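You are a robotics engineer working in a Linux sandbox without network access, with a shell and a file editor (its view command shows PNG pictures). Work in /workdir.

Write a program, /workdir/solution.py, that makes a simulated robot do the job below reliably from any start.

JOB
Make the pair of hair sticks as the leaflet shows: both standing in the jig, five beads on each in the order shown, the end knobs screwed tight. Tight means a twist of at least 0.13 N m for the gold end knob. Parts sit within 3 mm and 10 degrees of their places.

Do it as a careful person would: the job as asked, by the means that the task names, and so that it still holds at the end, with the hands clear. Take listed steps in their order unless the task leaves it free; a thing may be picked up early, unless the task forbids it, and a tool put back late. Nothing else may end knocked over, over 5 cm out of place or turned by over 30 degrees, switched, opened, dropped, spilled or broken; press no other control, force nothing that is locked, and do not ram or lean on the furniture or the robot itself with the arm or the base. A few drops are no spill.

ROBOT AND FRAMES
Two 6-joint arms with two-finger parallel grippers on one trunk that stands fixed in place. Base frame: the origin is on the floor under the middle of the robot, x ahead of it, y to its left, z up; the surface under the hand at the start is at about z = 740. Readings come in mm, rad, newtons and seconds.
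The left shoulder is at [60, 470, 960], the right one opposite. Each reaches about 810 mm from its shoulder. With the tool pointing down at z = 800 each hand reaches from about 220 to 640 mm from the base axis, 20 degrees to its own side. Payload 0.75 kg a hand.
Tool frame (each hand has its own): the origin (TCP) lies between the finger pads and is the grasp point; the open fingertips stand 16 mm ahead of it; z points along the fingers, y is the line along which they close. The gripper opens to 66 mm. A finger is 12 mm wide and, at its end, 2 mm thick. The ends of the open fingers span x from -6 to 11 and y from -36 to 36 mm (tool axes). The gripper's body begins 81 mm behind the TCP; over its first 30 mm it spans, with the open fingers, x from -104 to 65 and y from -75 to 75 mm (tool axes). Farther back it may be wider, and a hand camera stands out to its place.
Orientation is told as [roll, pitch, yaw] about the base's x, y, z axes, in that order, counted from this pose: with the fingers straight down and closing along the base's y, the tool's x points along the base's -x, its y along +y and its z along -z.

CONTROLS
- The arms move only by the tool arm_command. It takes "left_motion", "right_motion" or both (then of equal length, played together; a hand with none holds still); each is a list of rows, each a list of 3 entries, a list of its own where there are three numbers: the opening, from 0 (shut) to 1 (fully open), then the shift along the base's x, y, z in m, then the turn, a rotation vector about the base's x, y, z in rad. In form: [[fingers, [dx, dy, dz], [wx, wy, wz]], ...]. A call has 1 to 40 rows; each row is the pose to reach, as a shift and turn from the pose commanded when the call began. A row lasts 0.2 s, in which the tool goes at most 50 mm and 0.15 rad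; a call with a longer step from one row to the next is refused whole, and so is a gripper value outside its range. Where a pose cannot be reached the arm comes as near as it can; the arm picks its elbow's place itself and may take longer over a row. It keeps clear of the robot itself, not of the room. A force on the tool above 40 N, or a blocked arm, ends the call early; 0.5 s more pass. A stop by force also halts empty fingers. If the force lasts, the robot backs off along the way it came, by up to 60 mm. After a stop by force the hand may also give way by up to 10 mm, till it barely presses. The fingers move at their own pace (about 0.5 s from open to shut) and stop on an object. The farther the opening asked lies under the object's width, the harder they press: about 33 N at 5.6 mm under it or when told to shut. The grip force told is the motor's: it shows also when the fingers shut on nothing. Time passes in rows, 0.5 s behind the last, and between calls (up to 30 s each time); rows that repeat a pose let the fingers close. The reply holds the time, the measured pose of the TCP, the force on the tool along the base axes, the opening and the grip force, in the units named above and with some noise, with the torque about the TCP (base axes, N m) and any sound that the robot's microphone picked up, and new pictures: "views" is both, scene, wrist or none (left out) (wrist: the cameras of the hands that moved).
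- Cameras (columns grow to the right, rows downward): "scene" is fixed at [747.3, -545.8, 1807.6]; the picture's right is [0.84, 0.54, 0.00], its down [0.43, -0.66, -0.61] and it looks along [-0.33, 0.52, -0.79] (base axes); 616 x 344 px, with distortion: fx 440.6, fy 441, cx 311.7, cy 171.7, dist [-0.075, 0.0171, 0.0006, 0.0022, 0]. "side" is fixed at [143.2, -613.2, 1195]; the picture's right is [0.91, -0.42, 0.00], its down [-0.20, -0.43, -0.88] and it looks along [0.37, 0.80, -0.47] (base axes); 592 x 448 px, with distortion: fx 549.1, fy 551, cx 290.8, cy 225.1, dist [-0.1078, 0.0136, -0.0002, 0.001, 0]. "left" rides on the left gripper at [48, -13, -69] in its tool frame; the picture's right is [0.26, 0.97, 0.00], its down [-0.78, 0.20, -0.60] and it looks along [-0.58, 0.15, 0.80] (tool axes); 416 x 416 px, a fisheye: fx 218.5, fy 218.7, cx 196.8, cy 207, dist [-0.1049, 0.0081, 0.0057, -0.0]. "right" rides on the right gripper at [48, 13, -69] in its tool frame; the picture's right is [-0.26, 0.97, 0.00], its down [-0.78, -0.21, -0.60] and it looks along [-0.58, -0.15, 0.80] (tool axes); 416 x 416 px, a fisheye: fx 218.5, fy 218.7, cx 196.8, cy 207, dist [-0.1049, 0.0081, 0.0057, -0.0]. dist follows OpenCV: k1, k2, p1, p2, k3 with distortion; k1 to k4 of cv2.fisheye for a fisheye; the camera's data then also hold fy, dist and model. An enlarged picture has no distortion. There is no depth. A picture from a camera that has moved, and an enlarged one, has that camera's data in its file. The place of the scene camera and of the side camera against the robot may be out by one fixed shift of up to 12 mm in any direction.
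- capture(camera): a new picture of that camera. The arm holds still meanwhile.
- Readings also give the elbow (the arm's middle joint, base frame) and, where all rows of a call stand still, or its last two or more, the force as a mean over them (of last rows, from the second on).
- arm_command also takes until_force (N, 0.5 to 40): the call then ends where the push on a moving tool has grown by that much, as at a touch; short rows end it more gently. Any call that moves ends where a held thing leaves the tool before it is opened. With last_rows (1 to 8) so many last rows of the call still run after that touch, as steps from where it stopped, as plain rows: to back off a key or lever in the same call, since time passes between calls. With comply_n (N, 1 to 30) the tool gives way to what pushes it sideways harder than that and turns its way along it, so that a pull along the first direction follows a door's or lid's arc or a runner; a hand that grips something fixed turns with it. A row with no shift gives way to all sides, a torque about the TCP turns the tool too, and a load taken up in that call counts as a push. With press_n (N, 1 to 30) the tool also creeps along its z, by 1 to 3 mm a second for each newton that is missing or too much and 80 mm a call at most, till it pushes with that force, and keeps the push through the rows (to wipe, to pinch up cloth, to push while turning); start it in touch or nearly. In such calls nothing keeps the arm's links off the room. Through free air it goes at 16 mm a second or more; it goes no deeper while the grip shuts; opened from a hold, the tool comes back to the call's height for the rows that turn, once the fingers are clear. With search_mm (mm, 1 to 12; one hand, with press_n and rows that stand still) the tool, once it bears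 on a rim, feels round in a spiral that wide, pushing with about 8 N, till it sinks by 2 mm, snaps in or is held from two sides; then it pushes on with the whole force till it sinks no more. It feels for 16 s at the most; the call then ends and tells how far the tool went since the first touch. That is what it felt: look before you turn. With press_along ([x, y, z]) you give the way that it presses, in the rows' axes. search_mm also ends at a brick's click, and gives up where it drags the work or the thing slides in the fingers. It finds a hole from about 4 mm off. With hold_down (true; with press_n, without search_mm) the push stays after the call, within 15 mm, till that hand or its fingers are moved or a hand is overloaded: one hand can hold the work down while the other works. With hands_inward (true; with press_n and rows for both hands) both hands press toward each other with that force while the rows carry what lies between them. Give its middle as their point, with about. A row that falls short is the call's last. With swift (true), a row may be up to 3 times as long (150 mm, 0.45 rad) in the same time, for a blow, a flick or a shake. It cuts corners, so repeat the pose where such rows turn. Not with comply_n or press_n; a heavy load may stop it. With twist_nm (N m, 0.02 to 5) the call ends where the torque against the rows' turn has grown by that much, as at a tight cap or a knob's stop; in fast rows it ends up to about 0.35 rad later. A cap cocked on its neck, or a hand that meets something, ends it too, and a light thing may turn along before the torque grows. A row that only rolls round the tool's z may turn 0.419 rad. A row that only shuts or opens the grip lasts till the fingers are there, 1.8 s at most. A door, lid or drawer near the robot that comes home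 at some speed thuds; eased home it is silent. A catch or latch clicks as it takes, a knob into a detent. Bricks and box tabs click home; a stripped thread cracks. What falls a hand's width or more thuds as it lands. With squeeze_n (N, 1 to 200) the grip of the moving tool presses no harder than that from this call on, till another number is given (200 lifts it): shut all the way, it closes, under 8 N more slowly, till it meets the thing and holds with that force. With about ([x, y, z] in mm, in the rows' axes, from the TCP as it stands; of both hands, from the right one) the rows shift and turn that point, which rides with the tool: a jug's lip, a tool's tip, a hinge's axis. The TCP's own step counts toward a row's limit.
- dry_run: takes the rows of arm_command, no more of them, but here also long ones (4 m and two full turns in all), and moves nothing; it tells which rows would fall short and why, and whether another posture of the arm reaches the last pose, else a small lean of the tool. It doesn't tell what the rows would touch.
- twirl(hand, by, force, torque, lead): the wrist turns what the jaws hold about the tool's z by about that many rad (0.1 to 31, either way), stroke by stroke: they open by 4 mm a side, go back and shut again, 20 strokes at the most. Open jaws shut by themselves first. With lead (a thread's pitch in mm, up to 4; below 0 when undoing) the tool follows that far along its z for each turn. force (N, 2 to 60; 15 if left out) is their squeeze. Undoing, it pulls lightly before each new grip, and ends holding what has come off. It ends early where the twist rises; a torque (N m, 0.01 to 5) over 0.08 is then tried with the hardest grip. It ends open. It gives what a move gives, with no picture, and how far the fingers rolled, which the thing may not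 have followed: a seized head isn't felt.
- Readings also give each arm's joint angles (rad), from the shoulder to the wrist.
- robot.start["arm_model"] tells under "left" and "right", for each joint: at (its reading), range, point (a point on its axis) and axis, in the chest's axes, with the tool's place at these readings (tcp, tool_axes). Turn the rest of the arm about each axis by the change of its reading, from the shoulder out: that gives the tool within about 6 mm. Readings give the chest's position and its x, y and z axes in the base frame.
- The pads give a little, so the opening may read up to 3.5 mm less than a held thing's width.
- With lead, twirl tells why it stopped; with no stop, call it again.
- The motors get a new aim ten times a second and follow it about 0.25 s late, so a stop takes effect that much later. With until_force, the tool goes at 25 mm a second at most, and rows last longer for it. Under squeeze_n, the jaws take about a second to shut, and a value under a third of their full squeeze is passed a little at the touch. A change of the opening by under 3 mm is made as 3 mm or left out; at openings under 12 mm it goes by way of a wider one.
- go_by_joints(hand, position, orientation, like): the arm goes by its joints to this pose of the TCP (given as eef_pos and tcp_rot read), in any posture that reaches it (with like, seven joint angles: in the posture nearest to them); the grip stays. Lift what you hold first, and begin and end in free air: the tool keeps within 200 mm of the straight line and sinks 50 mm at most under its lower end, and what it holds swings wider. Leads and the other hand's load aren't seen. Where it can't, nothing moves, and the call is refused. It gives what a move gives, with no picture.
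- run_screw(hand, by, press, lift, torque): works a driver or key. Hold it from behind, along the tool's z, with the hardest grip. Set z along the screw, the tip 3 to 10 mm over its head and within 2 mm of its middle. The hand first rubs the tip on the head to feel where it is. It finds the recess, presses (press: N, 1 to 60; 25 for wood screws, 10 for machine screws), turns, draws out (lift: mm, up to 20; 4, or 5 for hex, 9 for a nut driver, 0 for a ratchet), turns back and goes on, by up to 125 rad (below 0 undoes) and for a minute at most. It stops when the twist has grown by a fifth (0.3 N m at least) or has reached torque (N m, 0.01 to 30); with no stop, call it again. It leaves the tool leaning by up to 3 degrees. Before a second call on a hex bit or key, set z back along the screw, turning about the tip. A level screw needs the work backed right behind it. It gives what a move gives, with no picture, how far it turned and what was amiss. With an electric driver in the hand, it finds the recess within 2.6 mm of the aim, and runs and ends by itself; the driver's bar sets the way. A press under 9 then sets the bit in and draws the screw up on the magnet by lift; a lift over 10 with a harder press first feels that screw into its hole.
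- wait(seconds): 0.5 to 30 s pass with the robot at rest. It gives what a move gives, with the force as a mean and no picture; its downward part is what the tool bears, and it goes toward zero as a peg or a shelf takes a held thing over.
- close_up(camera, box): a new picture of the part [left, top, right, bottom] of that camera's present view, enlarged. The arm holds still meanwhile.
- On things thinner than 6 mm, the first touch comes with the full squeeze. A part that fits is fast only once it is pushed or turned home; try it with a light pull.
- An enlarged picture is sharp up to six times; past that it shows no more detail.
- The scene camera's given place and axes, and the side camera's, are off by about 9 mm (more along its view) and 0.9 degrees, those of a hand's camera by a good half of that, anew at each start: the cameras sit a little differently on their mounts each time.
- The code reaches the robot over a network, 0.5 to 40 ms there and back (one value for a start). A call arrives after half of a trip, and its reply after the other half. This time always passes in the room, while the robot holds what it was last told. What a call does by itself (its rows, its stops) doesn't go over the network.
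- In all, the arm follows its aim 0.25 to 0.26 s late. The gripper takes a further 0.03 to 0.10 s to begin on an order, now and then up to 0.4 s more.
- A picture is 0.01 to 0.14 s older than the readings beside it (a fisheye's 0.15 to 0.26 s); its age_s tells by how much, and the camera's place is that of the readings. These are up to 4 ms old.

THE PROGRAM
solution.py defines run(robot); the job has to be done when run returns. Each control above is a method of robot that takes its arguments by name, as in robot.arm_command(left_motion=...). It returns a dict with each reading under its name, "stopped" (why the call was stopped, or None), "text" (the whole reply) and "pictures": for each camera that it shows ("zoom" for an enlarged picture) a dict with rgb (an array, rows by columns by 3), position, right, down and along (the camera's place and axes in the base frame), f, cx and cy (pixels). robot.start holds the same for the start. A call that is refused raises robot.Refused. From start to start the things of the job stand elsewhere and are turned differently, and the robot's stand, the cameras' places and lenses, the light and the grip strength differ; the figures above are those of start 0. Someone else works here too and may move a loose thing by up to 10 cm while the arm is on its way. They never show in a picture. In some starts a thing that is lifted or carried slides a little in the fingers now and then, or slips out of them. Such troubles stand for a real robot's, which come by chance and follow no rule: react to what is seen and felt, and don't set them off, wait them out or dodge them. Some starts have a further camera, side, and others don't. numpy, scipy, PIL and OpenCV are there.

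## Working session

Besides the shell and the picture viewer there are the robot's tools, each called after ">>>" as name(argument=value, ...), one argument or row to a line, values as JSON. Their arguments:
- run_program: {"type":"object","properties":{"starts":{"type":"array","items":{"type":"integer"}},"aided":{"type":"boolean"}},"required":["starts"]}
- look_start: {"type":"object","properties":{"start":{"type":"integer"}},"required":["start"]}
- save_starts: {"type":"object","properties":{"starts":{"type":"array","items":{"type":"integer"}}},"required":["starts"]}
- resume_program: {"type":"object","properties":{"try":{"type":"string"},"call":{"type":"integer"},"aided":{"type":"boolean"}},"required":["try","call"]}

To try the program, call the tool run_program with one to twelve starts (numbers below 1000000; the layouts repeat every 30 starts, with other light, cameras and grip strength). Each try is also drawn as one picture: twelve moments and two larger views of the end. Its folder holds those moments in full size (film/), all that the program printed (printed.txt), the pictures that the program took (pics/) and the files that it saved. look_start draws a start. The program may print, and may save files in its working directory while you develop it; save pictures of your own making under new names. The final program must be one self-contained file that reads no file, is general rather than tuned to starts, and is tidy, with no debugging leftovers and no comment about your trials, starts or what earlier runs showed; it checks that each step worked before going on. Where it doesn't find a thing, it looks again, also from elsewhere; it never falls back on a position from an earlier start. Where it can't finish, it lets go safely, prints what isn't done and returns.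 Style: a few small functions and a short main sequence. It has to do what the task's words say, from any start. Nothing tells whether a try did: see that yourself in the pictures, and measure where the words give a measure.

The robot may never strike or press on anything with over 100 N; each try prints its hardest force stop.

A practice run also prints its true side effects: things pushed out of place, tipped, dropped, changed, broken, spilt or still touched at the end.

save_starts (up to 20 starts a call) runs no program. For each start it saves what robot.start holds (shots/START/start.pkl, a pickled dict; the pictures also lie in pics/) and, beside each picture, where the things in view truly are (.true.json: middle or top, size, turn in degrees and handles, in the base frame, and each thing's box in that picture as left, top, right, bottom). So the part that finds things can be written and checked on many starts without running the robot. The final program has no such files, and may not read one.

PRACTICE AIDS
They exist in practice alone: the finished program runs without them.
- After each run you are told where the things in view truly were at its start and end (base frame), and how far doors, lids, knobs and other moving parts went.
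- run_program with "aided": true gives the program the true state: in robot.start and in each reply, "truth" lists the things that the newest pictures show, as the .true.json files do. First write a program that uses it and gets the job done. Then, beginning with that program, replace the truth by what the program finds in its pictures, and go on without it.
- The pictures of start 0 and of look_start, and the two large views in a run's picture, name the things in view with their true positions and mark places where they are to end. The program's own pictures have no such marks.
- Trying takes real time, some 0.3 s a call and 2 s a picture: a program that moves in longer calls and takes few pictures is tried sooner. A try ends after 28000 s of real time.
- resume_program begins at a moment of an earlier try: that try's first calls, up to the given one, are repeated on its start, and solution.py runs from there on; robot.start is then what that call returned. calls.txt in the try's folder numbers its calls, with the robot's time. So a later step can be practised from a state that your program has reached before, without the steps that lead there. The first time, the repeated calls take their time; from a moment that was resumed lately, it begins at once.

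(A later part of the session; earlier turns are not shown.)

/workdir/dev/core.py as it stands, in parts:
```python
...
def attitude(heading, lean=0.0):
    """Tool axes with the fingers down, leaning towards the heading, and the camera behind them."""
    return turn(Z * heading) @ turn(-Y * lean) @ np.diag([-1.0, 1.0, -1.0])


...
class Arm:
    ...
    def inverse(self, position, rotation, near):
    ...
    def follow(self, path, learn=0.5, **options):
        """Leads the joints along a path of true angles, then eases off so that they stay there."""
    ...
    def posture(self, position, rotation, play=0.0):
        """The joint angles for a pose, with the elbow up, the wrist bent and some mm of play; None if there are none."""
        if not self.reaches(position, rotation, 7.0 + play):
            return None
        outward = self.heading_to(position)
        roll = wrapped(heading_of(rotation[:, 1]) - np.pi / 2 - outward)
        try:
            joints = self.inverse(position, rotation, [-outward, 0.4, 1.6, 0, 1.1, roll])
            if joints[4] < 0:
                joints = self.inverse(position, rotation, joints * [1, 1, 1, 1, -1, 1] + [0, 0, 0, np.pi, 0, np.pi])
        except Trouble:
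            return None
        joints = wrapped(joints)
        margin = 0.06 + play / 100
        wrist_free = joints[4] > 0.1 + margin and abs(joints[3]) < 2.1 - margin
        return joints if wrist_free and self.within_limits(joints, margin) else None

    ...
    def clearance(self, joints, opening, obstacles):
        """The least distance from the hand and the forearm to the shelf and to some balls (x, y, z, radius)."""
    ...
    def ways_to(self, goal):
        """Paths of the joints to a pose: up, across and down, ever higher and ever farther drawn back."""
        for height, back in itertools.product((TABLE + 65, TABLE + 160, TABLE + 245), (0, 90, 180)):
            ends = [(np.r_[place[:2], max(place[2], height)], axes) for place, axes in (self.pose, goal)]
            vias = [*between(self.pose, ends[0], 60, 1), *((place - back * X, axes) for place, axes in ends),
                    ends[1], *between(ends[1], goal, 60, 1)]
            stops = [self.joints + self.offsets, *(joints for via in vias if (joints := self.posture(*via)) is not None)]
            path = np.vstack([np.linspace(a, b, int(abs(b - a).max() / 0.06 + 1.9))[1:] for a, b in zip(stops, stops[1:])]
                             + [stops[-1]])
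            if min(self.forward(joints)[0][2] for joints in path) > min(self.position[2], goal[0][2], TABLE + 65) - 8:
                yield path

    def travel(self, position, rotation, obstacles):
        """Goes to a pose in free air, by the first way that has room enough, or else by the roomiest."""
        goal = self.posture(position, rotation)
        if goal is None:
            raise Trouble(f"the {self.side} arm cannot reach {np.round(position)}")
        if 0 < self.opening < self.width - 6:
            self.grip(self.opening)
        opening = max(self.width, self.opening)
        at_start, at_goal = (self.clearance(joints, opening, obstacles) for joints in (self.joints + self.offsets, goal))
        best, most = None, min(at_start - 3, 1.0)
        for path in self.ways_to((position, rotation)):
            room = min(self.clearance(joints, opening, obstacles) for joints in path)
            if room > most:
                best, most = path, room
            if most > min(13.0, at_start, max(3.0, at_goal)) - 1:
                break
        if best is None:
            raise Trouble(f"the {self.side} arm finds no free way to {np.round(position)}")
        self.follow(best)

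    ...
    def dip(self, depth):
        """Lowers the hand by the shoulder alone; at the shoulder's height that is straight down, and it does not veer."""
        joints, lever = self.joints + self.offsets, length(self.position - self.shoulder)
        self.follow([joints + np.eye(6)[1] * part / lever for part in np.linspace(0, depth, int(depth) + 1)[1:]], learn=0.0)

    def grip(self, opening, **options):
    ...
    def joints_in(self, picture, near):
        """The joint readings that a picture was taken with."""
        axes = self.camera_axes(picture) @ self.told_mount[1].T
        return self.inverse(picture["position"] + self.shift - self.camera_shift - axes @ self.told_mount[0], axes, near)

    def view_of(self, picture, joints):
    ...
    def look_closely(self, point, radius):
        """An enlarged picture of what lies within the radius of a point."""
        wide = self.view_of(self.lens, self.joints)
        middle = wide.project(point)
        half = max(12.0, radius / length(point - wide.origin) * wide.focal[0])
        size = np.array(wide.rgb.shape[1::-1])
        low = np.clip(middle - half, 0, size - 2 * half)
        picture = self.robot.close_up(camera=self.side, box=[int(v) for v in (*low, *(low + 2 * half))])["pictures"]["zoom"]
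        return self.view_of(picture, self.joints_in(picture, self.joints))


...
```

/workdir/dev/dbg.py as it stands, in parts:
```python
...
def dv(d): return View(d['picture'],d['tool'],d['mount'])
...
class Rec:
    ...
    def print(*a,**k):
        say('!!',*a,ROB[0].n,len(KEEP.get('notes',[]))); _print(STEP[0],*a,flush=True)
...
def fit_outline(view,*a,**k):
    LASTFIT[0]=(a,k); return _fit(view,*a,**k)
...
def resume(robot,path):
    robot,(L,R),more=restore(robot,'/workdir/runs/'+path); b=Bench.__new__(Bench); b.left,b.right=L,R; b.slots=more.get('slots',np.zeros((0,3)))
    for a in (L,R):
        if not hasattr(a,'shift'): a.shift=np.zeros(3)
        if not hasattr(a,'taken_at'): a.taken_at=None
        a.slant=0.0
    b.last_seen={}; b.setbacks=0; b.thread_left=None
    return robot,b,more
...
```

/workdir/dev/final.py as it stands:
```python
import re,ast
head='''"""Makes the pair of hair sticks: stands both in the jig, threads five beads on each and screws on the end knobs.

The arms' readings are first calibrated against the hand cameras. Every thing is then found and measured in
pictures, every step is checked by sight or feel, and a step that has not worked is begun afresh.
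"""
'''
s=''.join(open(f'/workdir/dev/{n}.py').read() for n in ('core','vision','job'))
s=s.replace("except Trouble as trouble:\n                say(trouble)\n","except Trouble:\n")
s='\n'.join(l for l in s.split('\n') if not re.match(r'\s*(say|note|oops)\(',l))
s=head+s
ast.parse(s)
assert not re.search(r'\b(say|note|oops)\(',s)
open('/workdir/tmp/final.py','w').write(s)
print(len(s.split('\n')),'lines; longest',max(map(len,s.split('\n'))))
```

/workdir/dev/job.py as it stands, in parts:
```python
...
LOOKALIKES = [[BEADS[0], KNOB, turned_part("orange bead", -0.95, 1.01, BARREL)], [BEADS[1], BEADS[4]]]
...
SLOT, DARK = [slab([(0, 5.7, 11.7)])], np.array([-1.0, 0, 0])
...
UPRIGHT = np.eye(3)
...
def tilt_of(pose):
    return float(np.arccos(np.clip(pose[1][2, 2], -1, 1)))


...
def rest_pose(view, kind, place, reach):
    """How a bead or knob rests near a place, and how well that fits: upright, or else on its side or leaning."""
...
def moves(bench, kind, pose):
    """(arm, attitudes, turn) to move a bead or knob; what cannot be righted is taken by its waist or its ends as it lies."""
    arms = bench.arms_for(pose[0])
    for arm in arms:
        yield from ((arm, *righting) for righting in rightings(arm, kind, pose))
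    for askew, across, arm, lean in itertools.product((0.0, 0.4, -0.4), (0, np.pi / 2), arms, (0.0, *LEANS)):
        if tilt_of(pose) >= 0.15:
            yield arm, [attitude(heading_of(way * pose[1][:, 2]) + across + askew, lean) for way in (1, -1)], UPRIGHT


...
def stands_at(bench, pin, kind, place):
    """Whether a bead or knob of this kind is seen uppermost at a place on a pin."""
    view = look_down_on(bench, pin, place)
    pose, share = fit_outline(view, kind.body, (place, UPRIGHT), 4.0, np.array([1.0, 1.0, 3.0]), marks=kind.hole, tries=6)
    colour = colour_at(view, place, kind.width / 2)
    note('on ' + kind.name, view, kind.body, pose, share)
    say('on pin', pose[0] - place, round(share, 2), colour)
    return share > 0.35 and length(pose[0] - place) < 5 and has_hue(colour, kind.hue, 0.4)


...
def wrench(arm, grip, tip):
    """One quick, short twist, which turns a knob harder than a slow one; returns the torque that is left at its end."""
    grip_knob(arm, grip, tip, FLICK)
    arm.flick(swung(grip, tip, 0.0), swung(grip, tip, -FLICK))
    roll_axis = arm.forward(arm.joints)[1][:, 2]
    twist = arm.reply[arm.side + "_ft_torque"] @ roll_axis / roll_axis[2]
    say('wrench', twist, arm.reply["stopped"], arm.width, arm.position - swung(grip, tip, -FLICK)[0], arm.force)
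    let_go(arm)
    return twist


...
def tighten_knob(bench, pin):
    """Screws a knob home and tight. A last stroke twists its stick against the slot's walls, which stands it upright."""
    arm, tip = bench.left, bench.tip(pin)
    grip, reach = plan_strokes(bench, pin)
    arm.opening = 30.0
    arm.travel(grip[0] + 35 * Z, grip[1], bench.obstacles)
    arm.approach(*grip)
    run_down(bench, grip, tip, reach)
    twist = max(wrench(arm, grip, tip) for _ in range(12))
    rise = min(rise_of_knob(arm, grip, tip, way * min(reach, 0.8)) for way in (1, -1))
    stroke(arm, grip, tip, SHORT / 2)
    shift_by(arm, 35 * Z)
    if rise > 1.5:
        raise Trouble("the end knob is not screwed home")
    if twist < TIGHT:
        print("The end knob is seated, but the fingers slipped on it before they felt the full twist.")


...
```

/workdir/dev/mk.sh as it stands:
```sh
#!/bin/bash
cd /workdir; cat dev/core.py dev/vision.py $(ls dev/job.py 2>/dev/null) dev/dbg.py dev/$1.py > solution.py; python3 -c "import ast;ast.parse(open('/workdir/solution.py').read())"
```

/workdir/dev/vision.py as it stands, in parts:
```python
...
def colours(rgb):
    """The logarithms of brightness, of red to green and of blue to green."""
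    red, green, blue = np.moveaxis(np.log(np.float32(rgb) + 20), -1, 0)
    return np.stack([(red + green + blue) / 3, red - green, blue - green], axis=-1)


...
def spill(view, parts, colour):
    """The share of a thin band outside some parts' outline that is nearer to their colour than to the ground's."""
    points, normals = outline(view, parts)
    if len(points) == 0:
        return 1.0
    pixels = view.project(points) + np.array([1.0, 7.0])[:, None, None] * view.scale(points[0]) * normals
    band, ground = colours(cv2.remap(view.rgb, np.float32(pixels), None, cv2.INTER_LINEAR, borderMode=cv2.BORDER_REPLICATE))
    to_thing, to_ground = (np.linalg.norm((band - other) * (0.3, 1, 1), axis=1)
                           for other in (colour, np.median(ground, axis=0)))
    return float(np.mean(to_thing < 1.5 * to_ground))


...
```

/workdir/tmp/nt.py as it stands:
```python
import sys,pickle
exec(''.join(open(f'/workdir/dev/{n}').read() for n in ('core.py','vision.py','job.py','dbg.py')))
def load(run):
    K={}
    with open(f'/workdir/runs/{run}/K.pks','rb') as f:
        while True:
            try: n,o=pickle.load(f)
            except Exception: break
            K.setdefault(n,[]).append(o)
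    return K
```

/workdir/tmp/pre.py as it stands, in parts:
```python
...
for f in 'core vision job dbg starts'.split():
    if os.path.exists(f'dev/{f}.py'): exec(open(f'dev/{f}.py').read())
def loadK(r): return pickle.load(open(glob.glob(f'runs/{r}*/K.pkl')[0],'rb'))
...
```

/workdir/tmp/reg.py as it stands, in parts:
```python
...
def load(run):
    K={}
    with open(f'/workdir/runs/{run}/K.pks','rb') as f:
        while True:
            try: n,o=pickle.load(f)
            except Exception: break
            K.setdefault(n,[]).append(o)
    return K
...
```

```bash
cd /workdir; python3 - <<'E'
import pickle,numpy as np
r={**pickle.load(open('tmp/r1.pkl','rb')),**pickle.load(open('tmp/r3.pkl','rb'))}
for n in ('end knob','gold spacer','pink bead','purple bead'):
    m=[(round(sorted(v[4])[-1]-sorted(v[4])[-2],2)) for v in r.values() if v[0]==n and v[3]>0.65]; print(n,len(m),sorted(m)[:6])
E
python3 dev/final.py; cp tmp/final.py solution.py; python3 -m pyflakes solution.py 2>/dev/null; grep -n -E "say\(|note\(|oops|truth|open\(" solution.py; diff runs/075_start240/solution.py solution.py | grep -c '^[<>]'; awk 'length>120' solution.py | wc -l
```

```text
end knob 32 [np.float64(0.07), np.float64(0.09), np.float64(0.13), np.float64(0.15), np.float64(0.15), np.float64(0.16)]
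gold spacer 45 [np.float64(0.12), np.float64(0.15), np.float64(0.16), np.float64(0.17), np.float64(0.18), np.float64(0.18)]
pink bead 34 [np.float64(0.99), np.float64(0.99), np.float64(1.0), np.float64(1.01), np.float64(1.01), np.float64(1.02)]
purple bead 38 [np.float64(0.95), np.float64(1.04), np.float64(1.05), np.float64(1.05), np.float64(1.05), np.float64(1.05)]
1660 lines; longest 125
102
13
```

```bash
cd /workdir; cat > tmp/mg.py <<'E'
import sys,pickle
job=sys.argv[1]
exec(''.join(open(f'/workdir/dev/{n}').read() for n in ('core.py','vision.py',job,'dbg.py')))
exec(open('/workdir/tmp/nt.py').read().split('\n',2)[2])
r={**pickle.load(open('tmp/r1.pkl','rb')),**pickle.load(open('tmp/r3.pkl','rb'))}
low=sorted([(sorted(v[4])[-1]-sorted(v[4])[-2],k) for k,v in r.items() if v[0] in('end knob','gold spacer') and v[3]>0.65])[:6]
for m,(RUN,i) in low:
    name,v,parts,pose,share=load(RUN)['notes'][i]; v=dv(v)
    f=[rest_pose(v,o,pose[0],10.) for o in LOOKALIKES[0]]
    print(job,RUN,i,name,[(round(float(s),2),round(tilt_of(p),2)) for p,s in f],flush=True)
E
export OMP_NUM_THREADS=1; (python3 tmp/mg.py job_075.py > tmp/m1.txt &); python3 tmp/mg.py job.py > tmp/m2.txt; sleep 3; cat tmp/m1.txt tmp/m2.txt
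```

```text
job_075.py 073_start235 187 end knob [(0.41, 0.0), (0.86, 0.0), (0.78, 0.0)]
job_075.py 073_start239 191 end knob [(0.18, 0.0), (0.86, 0.0), (0.77, 0.0)]
job_075.py 073_start230 55 gold spacer [(0.89, 0.0), (0.73, 0.38), (0.32, 1.57)]
job_075.py 073_start235 188 end knob [(0.4, 1.57), (0.86, 0.0), (0.73, 0.0)]
job_075.py 073_start230 188 end knob [(0.34, 0.0), (0.87, 0.0), (0.73, 0.0)]
job_075.py 073_start211 55 gold spacer [(0.91, 0.0), (0.77, 0.42), (0.3, 1.57)]
job.py 073_start235 187 end knob [(0.41, 0.0), (0.86, 0.0), (0.78, 0.0)]
job.py 073_start239 191 end knob [(0.22, 1.57), (0.86, 0.0), (0.77, 0.0)]
job.py 073_start230 55 gold spacer [(0.89, 0.0), (0.73, 0.38), (0.39, 0.45)]
job.py 073_start235 188 end knob [(0.59, 1.57), (0.86, 0.0), (0.73, 0.0)]
job.py 073_start230 188 end knob [(0.34, 0.0), (0.87, 0.0), (0.73, 0.0)]
job.py 073_start211 55 gold spacer [(0.91, 0.0), (0.77, 0.42), (0.33, 1.57)]
```

```bash
cd /workdir; python3 - <<'E'
import re
rep={'core':[
('"""The joint angles for a pose, with the elbow up, the wrist bent and some mm of play; None if there are none."""','"""The joint angles for a pose, with the elbow up, the wrist bent and some mm of play; or else None."""'),
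('''            stops = [self.joints + self.offsets, *(joints for via in vias if (joints := self.posture(*via)) is not None)]
            path = np.vstack([np.linspace(a, b, int(abs(b - a).max() / 0.06 + 1.9))[1:] for a, b in zip(stops, stops[1:])]
                             + [stops[-1]])
''','''            postures = [self.joints + self.offsets, *(self.posture(*via) for via in vias)]
            stops = [joints for joints in postures if joints is not None]
            path = np.vstack([np.linspace(a, b, int(abs(b - a).max() / 0.06 + 1.9))[1:]
                              for a, b in zip(stops, stops[1:])] + [stops[-1]])
'''),
('''        at_start, at_goal = (self.clearance(joints, opening, obstacles) for joints in (self.joints + self.offsets, goal))
''','''        at_start, at_goal = (self.clearance(end, opening, obstacles) for end in (self.joints + self.offsets, goal))
'''),
('"""Lowers the hand by the shoulder alone; at the shoulder\'s height that is straight down, and it does not veer."""','"""Lowers the hand by the shoulder alone: at the shoulder\'s height that is straight down, with no veering."""'),
('''        self.follow([joints + np.eye(6)[1] * part / lever for part in np.linspace(0, depth, int(depth) + 1)[1:]], learn=0.0)
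''','''        parts = np.linspace(0, depth, int(depth) + 1)[1:]
        self.follow([joints + np.eye(6)[1] * part / lever for part in parts], learn=0.0)
'''),
('''        return self.inverse(picture["position"] + self.shift - self.camera_shift - axes @ self.told_mount[0], axes, near)
''','''        position = picture["position"] + self.shift - self.camera_shift - axes @ self.told_mount[0]
        return self.inverse(position, axes, near)
'''),
('''        picture = self.robot.close_up(camera=self.side, box=[int(v) for v in (*low, *(low + 2 * half))])["pictures"]["zoom"]
''','''        box = [int(edge) for edge in (*low, *(low + 2 * half))]
        picture = self.robot.close_up(camera=self.side, box=box)["pictures"]["zoom"]
''')],
'vision':[('''    band, ground = colours(cv2.remap(view.rgb, np.float32(pixels), None, cv2.INTER_LINEAR, borderMode=cv2.BORDER_REPLICATE))
''','''    band, ground = colours(cv2.remap(view.rgb, np.float32(pixels), None, cv2.INTER_LINEAR,
                                     borderMode=cv2.BORDER_REPLICATE))
''')],
'job':[('"""(arm, attitudes, turn) to move a bead or knob; what cannot be righted is taken by its waist or its ends as it lies."""','"""Ways (arm, attitudes, turn) to move a bead or knob; one that cannot be righted there is carried as it lies."""'),
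('''    pose, share = fit_outline(view, kind.body, (place, UPRIGHT), 4.0, np.array([1.0, 1.0, 3.0]), marks=kind.hole, tries=6)
''','''    pose, share = fit_outline(view, kind.body, (place, UPRIGHT), 4.0, np.array([1.0, 1.0, 3.0]),
                              marks=kind.hole, tries=6)
'''),
('"""One quick, short twist, which turns a knob harder than a slow one; returns the torque that is left at its end."""','"""One quick, short twist, which turns a knob harder than a slow one; returns the torque left at its end."""'),
('"""Screws a knob home and tight. A last stroke twists its stick against the slot\'s walls, which stands it upright."""','"""Screws a knob home and tight. A last stroke twists the stick against its slot, which stands it upright."""'),
]}
for f,l in rep.items():
    s=open(f'dev/{f}.py').read()
    for a,b in l:
        assert a in s,(f,a); s=s.replace(a,b)
    open(f'dev/{f}.py','w').write(s)
E
python3 dev/final.py; cp tmp/final.py solution.py; awk 'length>120 {print NR": "$0}' solution.py; cd tmp/cov; cat > smoke.py <<'E'
import pickle,numpy as np
exec(''.join(open(f'/workdir/dev/{n}').read() for n in ('core.py','vision.py','job.py','dbg.py')))
class R: start={}; Refused=Exception
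robot,bench,_=resume(R(),'073_start225/ck_3.pkl'); a=bench.left
print(len(list(a.ways_to((np.array([400,100,800.]),attitude(-.8,.3))))), a.joints_in(a.lens,a.joints))
E
python3 smoke.py
```

```text
1666 lines; longest 122
833:     (place, _), share = fit_outline(view, SLOT, (slot, UPRIGHT), reach, np.array([reach, reach, 3.0]), tint=DARK, tries=4)
9 [0.29 0.05 1.52 0.   1.58 0.29]
```

```bash
cd /workdir; python3 - <<'E'
s=open('dev/job.py').read()
a="    (place, _), share = fit_outline(view, SLOT, (slot, UPRIGHT), reach, np.array([reach, reach, 3.0]), tint=DARK, tries=4)\n"
assert a in s
s=s.replace(a,"    (place, _), share = fit_outline(view, SLOT, (slot, UPRIGHT), reach, np.array([reach, reach, 3.0]),\n                                    tint=DARK, tries=4)\n")
open('dev/job.py','w').write(s)
E
python3 dev/final.py; cp tmp/final.py solution.py; cp solution.py tmp/final_079.py; python3 -c "
import importlib.util as u; s=u.spec_from_file_location('s','/workdir/solution.py'); m=u.module_from_spec(s); s.loader.exec_module(m); print(m.run)"; rm -rf __pycache__
```

```text
1667 lines; longest 119
<function run at 0x7ff03aa7f2e0>
```

>>> run_program(
  starts=[271,273,275,278,279,281,282,284,285,287,290,293],
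)

```text
start 271: the program ran to its end; ended at 3080 s after 1328 calls; force stops 0; side effects: none; picture: runs/079_start271/film.png
truly, at the start (base frame, mm): brown hair stick middle [438.0, 302.0, 764.0], turned 0.0 degrees; gold spacer bead middle [436.0, -221.0, 748.0], turned -115.0 degrees; pink barrel bead middle [430.0, -117.0, 751.0], turned -115.0 degrees; white pearl bead middle [462.0, -284.0, 752.0], turned -115.0 degrees; teal faceted bead middle [455.0, -179.0, 751.0], turned -115.0 degrees; purple drum bead middle [371.0, -242.0, 749.0], turned -115.0 degrees; brown hair stick middle [486.0, 302.0, 764.0], turned 0.0 degrees; gold spacer bead middle [520.0, -159.0, 748.0], turned -115.0 degrees; pink barrel bead middle [417.0, -263.0, 751.0], turned -115.0 degrees; white pearl bead middle [410.0, -158.0, 752.0], turned -115.0 degrees; teal faceted bead middle [391.0, -200.0, 751.0], turned -115.0 degrees; purple drum bead middle [501.0, -200.0, 749.0], turned -115.0 degrees; gold end knob middle [592.0, 324.0, 757.0], turned -90.0 degrees; gold end knob middle [592.0, 270.0, 757.0], turned -86.0 degrees; orange barrel bead middle [475.0, -138.0, 751.0], turned -115.0 degrees; bead tray middle [446.0, -200.0, 744.0], turned -115.0 degrees
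truly, at the end (base frame, mm): brown hair stick middle [522.0, 120.0, 841.0], turned 86.0 degrees; gold spacer bead middle [522.0, 40.0, 871.0], turned -154.0 degrees; pink barrel bead middle [523.0, 40.0, 883.0], turned -138.0 degrees; white pearl bead middle [522.0, 120.0, 898.0], turned -109.0 degrees; teal faceted bead middle [523.0, 40.0, 913.0], turned -131.0 degrees; purple drum bead middle [523.0, 40.0, 925.0], turned -131.0 degrees; brown hair stick middle [522.0, 40.0, 841.0], turned 87.0 degrees; gold spacer bead middle [522.0, 120.0, 871.0], turned -132.0 degrees; pink barrel bead middle [522.0, 120.0, 883.0], turned -96.0 degrees; white pearl bead middle [523.0, 40.0, 898.0], turned -139.0 degrees; teal faceted bead middle [522.0, 120.0, 913.0], turned -115.0 degrees; purple drum bead middle [522.0, 119.0, 925.0], turned -173.0 degrees; gold end knob middle [523.0, 39.0, 941.0], turned 154.0 degrees; gold end knob middle [522.0, 120.0, 941.0], turned -4.0 degrees; green faceted bead middle [482.0, -242.0, 751.0], turned -115.0 degrees; bead tray middle [446.0, -200.0, 744.0], turned -115.0 degrees

start 273: the program ran to its end; ended at 2900 s after 1221 calls; force stops 0; side effects: none; picture: runs/079_start273/film.png
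truly, at the start (base frame, mm): brown hair stick middle [338.0, 302.0, 764.0], turned 0.0 degrees; gold spacer bead middle [381.0, -224.0, 748.0], turned -89.0 degrees; pink barrel bead middle [329.0, -134.0, 751.0], turned -89.0 degrees; white pearl bead middle [432.0, -269.0, 752.0], turned -89.0 degrees; teal faceted bead middle [380.0, -179.0, 751.0], turned -89.0 degrees; purple drum bead middle [332.0, -272.0, 749.0], turned -89.0 degrees; brown hair stick middle [386.0, 302.0, 764.0], turned 0.0 degrees; gold spacer bead middle [429.0, -131.0, 748.0], turned -89.0 degrees; pink barrel bead middle [382.0, -270.0, 751.0], turned -89.0 degrees; white pearl bead middle [330.0, -180.0, 752.0], turned -89.0 degrees; teal faceted bead middle [331.0, -226.0, 751.0], turned -89.0 degrees; purple drum bead middle [430.0, -177.0, 749.0], turned -89.0 degrees; gold end knob middle [496.0, 321.0, 757.0], turned -91.0 degrees; gold end knob middle [535.0, 240.0, 748.0], turned -22.0 degrees; orange barrel bead middle [379.0, -133.0, 751.0], turned -89.0 degrees; bead tray middle [380.0, -201.0, 744.0], turned -89.0 degrees
truly, at the end (base frame, mm): brown hair stick middle [422.0, 120.0, 841.0], turned 89.0 degrees; gold spacer bead middle [424.0, 39.0, 871.0], turned -125.0 degrees; pink barrel bead middle [424.0, 40.0, 883.0], turned -125.0 degrees; white pearl bead middle [423.0, 119.0, 898.0], turned -75.0 degrees; teal faceted bead middle [423.0, 119.0, 913.0], turned -91.0 degrees; purple drum bead middle [425.0, 40.0, 925.0], turned -139.0 degrees; brown hair stick middle [423.0, 40.0, 841.0], turned 90.0 degrees; gold spacer bead middle [422.0, 120.0, 871.0], turned -140.0 degrees; pink barrel bead middle [423.0, 119.0, 883.0], turned -58.0 degrees; white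 pearl bead middle [424.0, 40.0, 898.0], turned -134.0 degrees; teal faceted bead middle [425.0, 40.0, 913.0], turned -129.0 degrees; purple drum bead middle [423.0, 120.0, 925.0], turned -121.0 degrees; gold end knob middle [423.0, 120.0, 941.0], turned 138.0 degrees; gold end knob middle [424.0, 39.0, 941.0], turned -70.0 degrees; green faceted bead middle [431.0, -223.0, 751.0], turned -89.0 degrees; bead tray middle [380.0, -201.0, 744.0], turned -89.0 degrees

start 275: the program ran to its end; ended at 2898 s after 1262 calls; force stops 0; side effects: none; picture: runs/079_start275/film.png
truly, at the start (base frame, mm): brown hair stick middle [388.0, 302.0, 764.0], turned 0.0 degrees; gold spacer bead middle [483.0, -215.0, 748.0], turned -88.0 degrees; pink barrel bead middle [429.0, -125.0, 751.0], turned -88.0 degrees; white pearl bead middle [534.0, -258.0, 752.0], turned -88.0 degrees; teal faceted bead middle [481.0, -169.0, 751.0], turned -88.0 degrees; purple drum bead middle [434.0, -262.0, 749.0], turned -88.0 degrees; brown hair stick middle [436.0, 302.0, 764.0], turned 0.0 degrees; gold spacer bead middle [529.0, -121.0, 748.0], turned -88.0 degrees; pink barrel bead middle [484.0, -260.0, 751.0], turned -88.0 degrees; white pearl bead middle [431.0, -171.0, 752.0], turned -88.0 degrees; teal faceted bead middle [433.0, -217.0, 751.0], turned -88.0 degrees; purple drum bead middle [531.0, -167.0, 749.0], turned -88.0 degrees; gold end knob middle [542.0, 324.0, 757.0], turned -90.0 degrees; gold end knob middle [534.0, 249.0, 755.0], turned 17.0 degrees; orange barrel bead middle [479.0, -123.0, 751.0], turned -88.0 degrees; bead tray middle [482.0, -192.0, 744.0], turned -88.0 degrees
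truly, at the end (base frame, mm): brown hair stick middle [472.0, 120.0, 841.0], turned 86.0 degrees; gold spacer bead middle [472.0, 120.0, 871.0], turned 38.0 degrees; pink barrel bead middle [472.0, 39.0, 883.0], turned -146.0 degrees; white pearl bead middle [472.0, 39.0, 898.0], turned -134.0 degrees; teal faceted bead middle [472.0, 39.0, 913.0], turned -148.0 degrees; purple drum bead middle [472.0, 39.0, 925.0], turned -123.0 degrees; brown hair stick middle [472.0, 40.0, 841.0], turned 86.0 degrees; gold spacer bead middle [472.0, 39.0, 871.0], turned 178.0 degrees; pink barrel bead middle [472.0, 120.0, 883.0], turned -82.0 degrees; white pearl bead middle [472.0, 120.0, 898.0], turned -29.0 degrees; teal faceted bead middle [472.0, 120.0, 913.0], turned -127.0 degrees; purple drum bead middle [472.0, 120.0, 925.0], turned -129.0 degrees; gold end knob middle [472.0, 120.0, 941.0], turned -10.0 degrees; bead tray middle [482.0, -191.0, 744.0], turned -88.0 degrees; bandana middle [490.0, -490.0, 744.0], its own corners [[292.0, -586.0, 740.0], [545.0, -506.0, 744.0], [695.0, -440.0, 741.0], [385.0, -571.0, 741.0]], 60% lying open; green faceted bead middle [533.0, -212.0, 751.0], turned -88.0 degrees

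start 278: the program ran to its end; ended at 2668 s after 1117 calls; force stops 0; side effects: none; picture: runs/079_start278/film.png
truly, at the start (base frame, mm): brown hair stick middle [288.0, 352.0, 764.0], turned 0.0 degrees; gold spacer bead middle [350.0, -180.0, 748.0], turned -117.0 degrees; pink barrel bead middle [347.0, -75.0, 751.0], turned -117.0 degrees; white pearl bead middle [374.0, -244.0, 752.0], turned -117.0 degrees; teal faceted bead middle [371.0, -139.0, 751.0], turned -117.0 degrees; purple drum bead middle [285.0, -198.0, 749.0], turned -117.0 degrees; brown hair stick middle [336.0, 352.0, 764.0], turned 0.0 degrees; gold spacer bead middle [437.0, -121.0, 748.0], turned -117.0 degrees; pink barrel bead middle [329.0, -221.0, 751.0], turned -117.0 degrees; white pearl bead middle [327.0, -116.0, 752.0], turned -117.0 degrees; teal faceted bead middle [306.0, -157.0, 751.0], turned -117.0 degrees; purple drum bead middle [416.0, -162.0, 749.0], turned -117.0 degrees; gold end knob middle [447.0, 374.0, 757.0], turned -86.0 degrees; gold end knob middle [442.0, 326.0, 757.0], turned -90.0 degrees; orange barrel bead middle [392.0, -98.0, 751.0], turned -117.0 degrees; bead tray middle [361.0, -160.0, 744.0], turned -117.0 degrees
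truly, at the end (base frame, mm): brown hair stick middle [372.0, 90.0, 841.0], turned 86.0 degrees; gold spacer bead middle [372.0, 91.0, 871.0], turned 84.0 degrees; pink barrel bead middle [372.0, 91.0, 883.0], turned -148.0 degrees; white pearl bead middle [372.0, 90.0, 898.0], turned 104.0 degrees; teal faceted bead middle [372.0, 171.0, 913.0], turned -136.0 degrees; purple drum bead middle [372.0, 170.0, 925.0], turned -170.0 degrees; brown hair stick middle [372.0, 170.0, 841.0], turned 88.0 degrees; gold spacer bead middle [372.0, 170.0, 871.0], turned 116.0 degrees; pink barrel bead middle [372.0, 170.0, 883.0], turned 33.0 degrees; white pearl bead middle [372.0, 170.0, 898.0], turned -144.0 degrees; teal faceted bead middle [372.0, 90.0, 913.0], turned -156.0 degrees; purple drum bead middle [372.0, 90.0, 925.0], turned 94.0 degrees; gold end knob middle [372.0, 171.0, 941.0], turned 139.0 degrees; gold end knob middle [372.0, 90.0, 941.0], turned -53.0 degrees; bandana middle [390.0, -440.0, 744.0], its own corners [[192.0, -536.0, 740.0], [445.0, -456.0, 744.0], [595.0, -390.0, 741.0], [286.0, -521.0, 741.0]], 60% lying open; green faceted bead middle [395.0, -203.0, 751.0], turned -117.0 degrees

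start 279: the program ran to its end; ended at 749 s after 344 calls; force stops 0; side effects: none; picture: runs/079_start279/film.png
truly, at the start (base frame, mm): brown hair stick middle [288.0, 402.0, 764.0], turned 0.0 degrees; gold spacer bead middle [329.0, -94.0, 748.0], turned -113.0 degrees; pink barrel bead middle [319.0, 10.0, 751.0], turned -113.0 degrees; white pearl bead middle [358.0, -156.0, 752.0], turned -113.0 degrees; teal faceted bead middle [347.0, -51.0, 751.0], turned -113.0 degrees; purple drum bead middle [266.0, -117.0, 749.0], turned -113.0 degrees; brown hair stick middle [336.0, 402.0, 764.0], turned 0.0 degrees; gold spacer bead middle [411.0, -28.0, 748.0], turned -113.0 degrees; pink barrel bead middle [312.0, -136.0, 751.0], turned -113.0 degrees; white pearl bead middle [301.0, -32.0, 752.0], turned -113.0 degrees; teal faceted bead middle [283.0, -74.0, 751.0], turned -113.0 degrees; purple drum bead middle [393.0, -71.0, 749.0], turned -113.0 degrees; gold end knob middle [447.0, 426.0, 757.0], turned -85.0 degrees; gold end knob middle [432.0, 391.0, 757.0], turned -73.0 degrees; orange barrel bead middle [365.0, -9.0, 751.0], turned -113.0 degrees; bead tray middle [338.0, -73.0, 744.0], turned -113.0 degrees
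truly, at the end (base frame, mm): brown hair stick middle [288.0, 402.0, 764.0], turned 0.0 degrees; gold spacer bead middle [329.0, -94.0, 748.0], turned -113.0 degrees; pink barrel bead middle [319.0, 10.0, 751.0], turned -113.0 degrees; white pearl bead middle [358.0, -156.0, 752.0], turned -113.0 degrees; teal faceted bead middle [347.0, -51.0, 751.0], turned -113.0 degrees; purple drum bead middle [266.0, -117.0, 749.0], turned -113.0 degrees; brown hair stick middle [361.0, 400.0, 747.0], turned -91.0 degrees; gold spacer bead middle [411.0, -28.0, 748.0], turned -113.0 degrees; pink barrel bead middle [312.0, -136.0, 751.0], turned -113.0 degrees; white pearl bead middle [301.0, -32.0, 752.0], turned -113.0 degrees; teal faceted bead middle [283.0, -74.0, 751.0], turned -113.0 degrees; purple drum bead middle [393.0, -71.0, 749.0], turned -113.0 degrees; gold end knob middle [447.0, 426.0, 757.0], turned -85.0 degrees; gold end knob middle [432.0, 391.0, 757.0], turned -73.0 degrees; bandana middle [390.0, -390.0, 744.0], its own corners [[192.0, -486.0, 740.0], [445.0, -406.0, 744.0], [595.0, -340.0, 741.0], [285.0, -471.0, 741.0]], 60% lying open; green faceted bead middle [376.0, -113.0, 751.0], turned -113.0 degrees
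Trying again: the sights of the stick do not agree.
Trying again: the sights of the stick do not agree.
Trying again: the sights of the stick do not agree.
Trying again: the sights of the stick do not agree.
Trying again: the sights of the stick do not agree.
Trying again: the sights of the stick do not agree.
Trying again: the sights of the stick do not agree.
Trying again: the sights of the stick do not agree.
Not done: standing the right stick in the jig.
Not done: standing the left stick in the jig.
Not done: threading the right gold spacer.
Not done: threading the left gold spacer.
Not done: threading the right pink bead.
Not done: threading the left pink bead.
Not done: threading the right white bead.
Not done: threading the left white bead.
Not done: threading the right teal bead.
Not done: threading the left teal bead.
Not done: threading the right purple bead.
Not done: threading the left purple bead.
Not done: screwing on the right end knob.
Not done: screwing on the left end knob.

start 281: the program ran to its end; ended at 2426 s after 1054 calls; force stops 0; side effects: none; picture: runs/079_start281/film.png
truly, at the start (base frame, mm): brown hair stick middle [338.0, 302.0, 764.0], turned 0.0 degrees; gold spacer bead middle [339.0, -158.0, 748.0], turned -102.0 degrees; pink barrel bead middle [309.0, -57.0, 751.0], turned -102.0 degrees; white pearl bead middle [378.0, -213.0, 752.0], turned -102.0 degrees; teal faceted bead middle [349.0, -113.0, 751.0], turned -102.0 degrees; purple drum bead middle [280.0, -192.0, 749.0], turned -102.0 degrees; brown hair stick middle [386.0, 302.0, 764.0], turned 0.0 degrees; gold spacer bead middle [407.0, -79.0, 748.0], turned -102.0 degrees; pink barrel bead middle [329.0, -203.0, 751.0], turned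 -102.0 degrees; white pearl bead middle [300.0, -102.0, 752.0], turned -102.0 degrees; teal faceted bead middle [290.0, -147.0, 751.0], turned -102.0 degrees; purple drum bead middle [398.0, -123.0, 749.0], turned -102.0 degrees; gold end knob middle [493.0, 321.0, 757.0], turned -88.0 degrees; gold end knob middle [492.0, 276.0, 757.0], turned -90.0 degrees; orange barrel bead middle [358.0, -68.0, 751.0], turned -102.0 degrees; bead tray middle [344.0, -135.0, 744.0], turned -102.0 degrees
truly, at the end (base frame, mm): brown hair stick middle [422.0, 40.0, 841.0], turned 86.0 degrees; gold spacer bead middle [422.0, 41.0, 871.0], turned -126.0 degrees; pink barrel bead middle [422.0, 120.0, 883.0], turned -113.0 degrees; white pearl bead middle [422.0, 120.0, 898.0], turned -99.0 degrees; teal faceted bead middle [422.0, 41.0, 913.0], turned -111.0 degrees; purple drum bead middle [422.0, 41.0, 925.0], turned -175.0 degrees; brown hair stick middle [422.0, 120.0, 841.0], turned 86.0 degrees; gold spacer bead middle [422.0, 120.0, 871.0], turned -149.0 degrees; pink barrel bead middle [422.0, 41.0, 883.0], turned -85.0 degrees; white pearl bead middle [422.0, 41.0, 898.0], turned -122.0 degrees; teal faceted bead middle [422.0, 120.0, 913.0], turned -100.0 degrees; purple drum bead middle [422.0, 119.0, 925.0], turned -130.0 degrees; gold end knob middle [422.0, 120.0, 941.0], turned 140.0 degrees; gold end knob middle [422.0, 41.0, 941.0], turned -51.0 degrees; green faceted bead middle [388.0, -168.0, 751.0], turned -102.0 degrees; bead tray middle [344.0, -135.0, 744.0], turned -102.0 degrees

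start 282: the program ran to its end; ended at 2095 s after 848 calls; force stops 0; side effects: none; picture: runs/079_start282/film.png
truly, at the start (base frame, mm): brown hair stick middle [338.0, 302.0, 764.0], turned 0.0 degrees; gold spacer bead middle [419.0, -184.0, 748.0], turned -65.0 degrees; pink barrel bead middle [335.0, -122.0, 751.0], turned -65.0 degrees; white pearl bead middle [484.0, -204.0, 752.0], turned -65.0 degrees; teal faceted bead middle [400.0, -143.0, 751.0], turned -65.0 degrees; purple drum bead middle [394.0, -247.0, 749.0], turned -65.0 degrees; brown hair stick middle [386.0, 302.0, 764.0], turned 0.0 degrees; gold spacer bead middle [425.0, -80.0, 748.0], turned -65.0 degrees; pink barrel bead middle [439.0, -226.0, 751.0], turned -65.0 degrees; white pearl bead middle [355.0, -164.0, 752.0], turned -65.0 degrees; teal faceted bead middle [374.0, -206.0, 751.0], turned -65.0 degrees; purple drum bead middle [445.0, -121.0, 749.0], turned -65.0 degrees; gold end knob middle [493.0, 327.0, 757.0], turned -95.0 degrees; gold end knob middle [492.0, 276.0, 757.0], turned -90.0 degrees; orange barrel bead middle [380.0, -101.0, 751.0], turned -65.0 degrees; bead tray middle [410.0, -163.0, 744.0], turned -65.0 degrees
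truly, at the end (base frame, mm): brown hair stick middle [422.0, 120.0, 841.0], turned 90.0 degrees; gold spacer bead middle [422.0, 40.0, 871.0], turned -96.0 degrees; pink barrel bead middle [423.0, 120.0, 883.0], turned -58.0 degrees; white pearl bead middle [635.0, 188.0, 748.0], turned -86.0 degrees; teal faceted bead middle [399.0, -146.0, 751.0], turned -64.0 degrees; purple drum bead middle [395.0, -251.0, 749.0], turned -64.0 degrees; brown hair stick middle [422.0, 40.0, 841.0], turned 90.0 degrees; gold spacer bead middle [422.0, 121.0, 871.0], turned -51.0 degrees; pink barrel bead middle [422.0, 40.0, 883.0], turned -22.0 degrees; white pearl bead middle [422.0, 40.0, 898.0], turned -69.0 degrees; teal faceted bead middle [375.0, -209.0, 751.0], turned -64.0 degrees; purple drum bead middle [426.0, -148.0, 749.0], turned -69.0 degrees; gold end knob middle [493.0, 327.0, 757.0], turned -95.0 degrees; gold end knob middle [492.0, 276.0, 757.0], turned -90.0 degrees; bead tray middle [409.0, -167.0, 744.0], turned -64.0 degrees; bandana middle [440.0, -490.0, 744.0], its own corners [[242.0, -586.0, 740.0], [495.0, -506.0, 744.0], [645.0, -440.0, 741.0], [335.0, -571.0, 741.0]], 60% lying open
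Trying again: no loose white bead is to be seen.
Trying again: no loose white bead is to be seen.
Trying again: no loose white bead is to be seen.
Trying again: no loose white bead is to be seen.
Trying again: no loose white bead is to be seen.
Trying again: no loose white bead is to be seen.
Trying again: no loose white bead is to be seen.
Trying again: no loose white bead is to be seen.
Not done: threading the left white bead.
Not done: threading the right teal bead.
Not done: threading the left teal bead.
Not done: threading the right purple bead.
Not done: threading the left purple bead.
Not done: screwing on the right end knob.
Not done: screwing on the left end knob.

start 284: the program ran to its end; ended at 2459 s after 1059 calls; force stops 0; side effects: none; picture: runs/079_start284/film.png
truly, at the start (base frame, mm): brown hair stick middle [338.0, 302.0, 764.0], turned 0.0 degrees; gold spacer bead middle [356.0, -139.0, 748.0], turned -66.0 degrees; pink barrel bead middle [272.0, -76.0, 751.0], turned -66.0 degrees; white pearl bead middle [420.0, -161.0, 752.0], turned -66.0 degrees; teal faceted bead middle [337.0, -98.0, 751.0], turned -66.0 degrees; purple drum bead middle [329.0, -202.0, 749.0], turned -66.0 degrees; brown hair stick middle [386.0, 302.0, 764.0], turned 0.0 degrees; gold spacer bead middle [363.0, -35.0, 748.0], turned -66.0 degrees; pink barrel bead middle [375.0, -181.0, 751.0], turned -66.0 degrees; white pearl bead middle [291.0, -118.0, 752.0], turned -66.0 degrees; teal faceted bead middle [310.0, -160.0, 751.0], turned -66.0 degrees; purple drum bead middle [382.0, -77.0, 749.0], turned -66.0 degrees; gold end knob middle [491.0, 320.0, 757.0], turned -84.0 degrees; gold end knob middle [492.0, 276.0, 757.0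], turned -90.0 degrees; orange barrel bead middle [318.0, -56.0, 751.0], turned -66.0 degrees; bead tray middle [346.0, -118.0, 744.0], turned -66.0 degrees
truly, at the end (base frame, mm): brown hair stick middle [422.0, 120.0, 841.0], turned 86.0 degrees; gold spacer bead middle [422.0, 41.0, 871.0], turned -109.0 degrees; pink barrel bead middle [421.0, 120.0, 883.0], turned -29.0 degrees; white pearl bead middle [422.0, 41.0, 898.0], turned -135.0 degrees; teal faceted bead middle [423.0, 41.0, 913.0], turned -124.0 degrees; purple drum bead middle [423.0, 40.0, 925.0], turned -124.0 degrees; brown hair stick middle [422.0, 40.0, 841.0], turned 86.0 degrees; gold spacer bead middle [421.0, 120.0, 871.0], turned -137.0 degrees; pink barrel bead middle [422.0, 41.0, 883.0], turned -99.0 degrees; white pearl bead middle [422.0, 119.0, 898.0], turned -81.0 degrees; teal faceted bead middle [422.0, 119.0, 913.0], turned -81.0 degrees; purple drum bead middle [422.0, 119.0, 925.0], turned -91.0 degrees; gold end knob middle [422.0, 40.0, 941.0], turned 156.0 degrees; gold end knob middle [422.0, 119.0, 941.0], turned -63.0 degrees; bandana middle [440.0, -490.0, 744.0], its own corners [[242.0, -586.0, 740.0], [495.0, -506.0, 744.0], [645.0, -440.0, 741.0], [336.0, -571.0, 741.0]], 60% lying open; bead tray middle [346.0, -119.0, 744.0], turned -66.0 degrees

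start 285: the program ran to its end; ended at 3344 s after 1477 calls; force stops 0; side effects: none; picture: runs/079_start285/film.png
truly, at the start (base frame, mm): brown hair stick middle [438.0, 302.0, 764.0], turned 0.0 degrees; gold spacer bead middle [458.0, -163.0, 748.0], turned -83.0 degrees; pink barrel bead middle [397.0, -78.0, 751.0], turned -83.0 degrees; white pearl bead middle [514.0, -202.0, 752.0], turned -83.0 degrees; teal faceted bead middle [452.0, -117.0, 751.0], turned -83.0 degrees; purple drum bead middle [415.0, -215.0, 749.0], turned -83.0 degrees; brown hair stick middle [486.0, 302.0, 764.0], turned 0.0 degrees; gold spacer bead middle [496.0, -65.0, 748.0], turned -83.0 degrees; pink barrel bead middle [464.0, -209.0, 751.0], turned -83.0 degrees; white pearl bead middle [403.0, -124.0, 752.0], turned -83.0 degrees; teal faceted bead middle [409.0, -169.0, 751.0], turned -83.0 degrees; purple drum bead middle [502.0, -111.0, 749.0], turned -83.0 degrees; gold end knob middle [591.0, 318.0, 757.0], turned -85.0 degrees; gold end knob middle [592.0, 276.0, 757.0], turned -90.0 degrees; orange barrel bead middle [447.0, -72.0, 751.0], turned -83.0 degrees; bead tray middle [455.0, -140.0, 744.0], turned -83.0 degrees
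truly, at the end (base frame, mm): brown hair stick middle [523.0, 120.0, 841.0], turned 90.0 degrees; gold spacer bead middle [522.0, 41.0, 871.0], turned 88.0 degrees; pink barrel bead middle [522.0, 41.0, 883.0], turned 162.0 degrees; white pearl bead middle [524.0, 120.0, 898.0], turned -111.0 degrees; teal faceted bead middle [522.0, 41.0, 913.0], turned -118.0 degrees; purple drum bead middle [524.0, 120.0, 925.0], turned -102.0 degrees; brown hair stick middle [522.0, 40.0, 841.0], turned 86.0 degrees; gold spacer bead middle [524.0, 120.0, 871.0], turned -154.0 degrees; pink barrel bead middle [524.0, 120.0, 883.0], turned -82.0 degrees; white pearl bead middle [522.0, 41.0, 898.0], turned -149.0 degrees; teal faceted bead middle [524.0, 120.0, 913.0], turned -140.0 degrees; purple drum bead middle [522.0, 40.0, 925.0], turned -180.0 degrees; gold end knob middle [524.0, 120.0, 941.0], turned 167.0 degrees; gold end knob middle [522.0, 40.0, 941.0], turned -49.0 degrees; bead tray middle [456.0, -140.0, 744.0], turned -83.0 degrees; green faceted bead middle [508.0, -157.0, 751.0], turned -83.0 degrees

start 287: the program ran to its end; ended at 2589 s after 1097 calls; force stops 0; side effects: none; picture: runs/079_start287/film.png
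truly, at the start (base frame, mm): brown hair stick middle [338.0, 302.0, 764.0], turned 0.0 degrees; gold spacer bead middle [350.0, -136.0, 748.0], turned -119.0 degrees; pink barrel bead middle [350.0, -31.0, 751.0], turned -119.0 degrees; white pearl bead middle [372.0, -200.0, 752.0], turned -119.0 degrees; teal faceted bead middle [372.0, -95.0, 751.0], turned -119.0 degrees; purple drum bead middle [284.0, -152.0, 749.0], turned -119.0 degrees; brown hair stick middle [386.0, 302.0, 764.0], turned 0.0 degrees; gold spacer bead middle [438.0, -79.0, 748.0], turned -119.0 degrees; pink barrel bead middle [328.0, -176.0, 751.0], turned -119.0 degrees; white pearl bead middle [328.0, -72.0, 752.0], turned -119.0 degrees; teal faceted bead middle [306.0, -112.0, 751.0], turned -119.0 degrees; purple drum bead middle [416.0, -119.0, 749.0], turned -119.0 degrees; gold end knob middle [491.0, 331.0, 757.0], turned -88.0 degrees; gold end knob middle [492.0, 276.0, 757.0], turned -90.0 degrees; orange barrel bead middle [394.0, -55.0, 751.0], turned -119.0 degrees; bead tray middle [361.0, -116.0, 744.0], turned -119.0 degrees
truly, at the end (base frame, mm): brown hair stick middle [422.0, 120.0, 841.0], turned 86.0 degrees; gold spacer bead middle [423.0, 40.0, 871.0], turned -157.0 degrees; pink barrel bead middle [423.0, 40.0, 883.0], turned -157.0 degrees; white pearl bead middle [423.0, 119.0, 898.0], turned -116.0 degrees; teal faceted bead middle [423.0, 119.0, 913.0], turned -177.0 degrees; purple drum bead middle [422.0, 40.0, 925.0], turned -140.0 degrees; brown hair stick middle [422.0, 40.0, 841.0], turned 86.0 degrees; gold spacer bead middle [423.0, 120.0, 871.0], turned -120.0 degrees; pink barrel bead middle [423.0, 120.0, 883.0], turned -84.0 degrees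; white pearl bead middle [423.0, 40.0, 898.0], turned -160.0 degrees; teal faceted bead middle [423.0, 40.0, 913.0], turned -160.0 degrees; purple drum bead middle [422.0, 119.0, 925.0], turned -144.0 degrees; gold end knob middle [422.0, 119.0, 941.0], turned 103.0 degrees; gold end knob middle [422.0, 40.0, 941.0], turned -68.0 degrees; green faceted bead middle [394.0, -160.0, 751.0], turned -119.0 degrees; bandana middle [440.0, -490.0, 744.0], its own corners [[242.0, -586.0, 740.0], [495.0, -506.0, 744.0], [645.0, -440.0, 741.0], [335.0, -571.0, 741.0]], 60% lying open

start 290: the program ran to its end; ended at 2338 s after 974 calls; force stops 0; side effects: none; picture: runs/079_start290/film.png
truly, at the start (base frame, mm): brown hair stick middle [388.0, 402.0, 764.0], turned 0.0 degrees; gold spacer bead middle [424.0, -48.0, 748.0], turned -87.0 degrees; pink barrel bead middle [369.0, 41.0, 751.0], turned -87.0 degrees; white pearl bead middle [476.0, -91.0, 752.0], turned -87.0 degrees; teal faceted bead middle [421.0, -2.0, 751.0], turned -87.0 degrees; purple drum bead middle [376.0, -97.0, 749.0], turned -87.0 degrees; brown hair stick middle [436.0, 402.0, 764.0], turned 0.0 degrees; gold spacer bead middle [468.0, 47.0, 748.0], turned -87.0 degrees; pink barrel bead middle [426.0, -94.0, 751.0], turned -87.0 degrees; white pearl bead middle [371.0, -5.0, 752.0], turned -87.0 degrees; teal faceted bead middle [374.0, -51.0, 751.0], turned -87.0 degrees; purple drum bead middle [471.0, 1.0, 749.0], turned -87.0 degrees; gold end knob middle [548.0, 424.0, 757.0], turned -87.0 degrees; gold end knob middle [542.0, 367.0, 757.0], turned 139.0 degrees; orange barrel bead middle [419.0, 44.0, 751.0], turned -87.0 degrees; bead tray middle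 [422.0, -25.0, 744.0], turned -87.0 degrees
truly, at the end (base frame, mm): brown hair stick middle [472.0, 220.0, 841.0], turned 86.0 degrees; gold spacer bead middle [472.0, 139.0, 871.0], turned -73.0 degrees; pink barrel bead middle [473.0, 220.0, 883.0], turned -100.0 degrees; white pearl bead middle [472.0, 139.0, 898.0], turned -97.0 degrees; teal faceted bead middle [472.0, 139.0, 913.0], turned -104.0 degrees; purple drum bead middle [472.0, 139.0, 925.0], turned -115.0 degrees; brown hair stick middle [472.0, 140.0, 841.0], turned 86.0 degrees; gold spacer bead middle [473.0, 220.0, 871.0], turned -158.0 degrees; pink barrel bead middle [472.0, 139.0, 883.0], turned -128.0 degrees; white pearl bead middle [472.0, 220.0, 898.0], turned -101.0 degrees; teal faceted bead middle [473.0, 220.0, 913.0], turned -103.0 degrees; purple drum bead middle [473.0, 220.0, 925.0], turned -104.0 degrees; gold end knob middle [472.0, 140.0, 941.0], turned 132.0 degrees; gold end knob middle [472.0, 220.0, 941.0], turned 150.0 degrees; bandana middle [490.0, -390.0, 744.0], its own corners [[292.0, -486.0, 740.0], [545.0, -406.0, 744.0], [695.0, -340.0, 741.0], [385.0, -471.0, 741.0]], 60% lying open; orange barrel bead middle [419.0, 44.0, 751.0], turned -87.0 degrees

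start 293: the program ran to its end; ended at 3390 s after 1482 calls; force stops 0; side effects: none; picture: runs/079_start293/film.png
truly, at the start (base frame, mm): brown hair stick middle [438.0, 302.0, 764.0], turned 0.0 degrees; gold spacer bead middle [423.0, -160.0, 748.0], turned -88.0 degrees; pink barrel bead middle [369.0, -70.0, 751.0], turned -88.0 degrees; white pearl bead middle [475.0, -204.0, 752.0], turned -88.0 degrees; teal faceted bead middle [421.0, -114.0, 751.0], turned -88.0 degrees; purple drum bead middle [375.0, -208.0, 749.0], turned -88.0 degrees; brown hair stick middle [486.0, 302.0, 764.0], turned 0.0 degrees; gold spacer bead middle [469.0, -66.0, 748.0], turned -88.0 degrees; pink barrel bead middle [425.0, -206.0, 751.0], turned -88.0 degrees; white pearl bead middle [371.0, -116.0, 752.0], turned -88.0 degrees; teal faceted bead middle [373.0, -162.0, 751.0], turned -88.0 degrees; purple drum bead middle [471.0, -112.0, 749.0], turned -88.0 degrees; gold end knob middle [590.0, 329.0, 757.0], turned -86.0 degrees; gold end knob middle [596.0, 280.0, 757.0], turned -93.0 degrees; orange barrel bead middle [419.0, -68.0, 751.0], turned -88.0 degrees; bead tray middle [422.0, -137.0, 744.0], turned -88.0 degrees
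truly, at the end (base frame, mm): brown hair stick middle [522.0, 40.0, 841.0], turned 86.0 degrees; gold spacer bead middle [522.0, 41.0, 871.0], turned -166.0 degrees; pink barrel bead middle [522.0, 120.0, 883.0], turned -65.0 degrees; white pearl bead middle [522.0, 120.0, 898.0], turned -73.0 degrees; teal faceted bead middle [522.0, 41.0, 913.0], turned -130.0 degrees; purple drum bead middle [522.0, 41.0, 925.0], turned -33.0 degrees; brown hair stick middle [522.0, 120.0, 841.0], turned 90.0 degrees; gold spacer bead middle [522.0, 120.0, 871.0], turned -6.0 degrees; pink barrel bead middle [522.0, 41.0, 883.0], turned -94.0 degrees; white pearl bead middle [522.0, 41.0, 898.0], turned -128.0 degrees; teal faceted bead middle [522.0, 120.0, 913.0], turned -99.0 degrees; purple drum bead middle [522.0, 120.0, 925.0], turned -105.0 degrees; gold end knob middle [523.0, 120.0, 941.0], turned -155.0 degrees; gold end knob middle [522.0, 41.0, 941.0], turned -70.0 degrees; bead tray middle [422.0, -136.0, 744.0], turned -88.0 degrees; green faceted bead middle [473.0, -158.0, 751.0], turned -88.0 degrees
Trying again: it does not go in.
Trying again: there is no room to move the end knob.
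```

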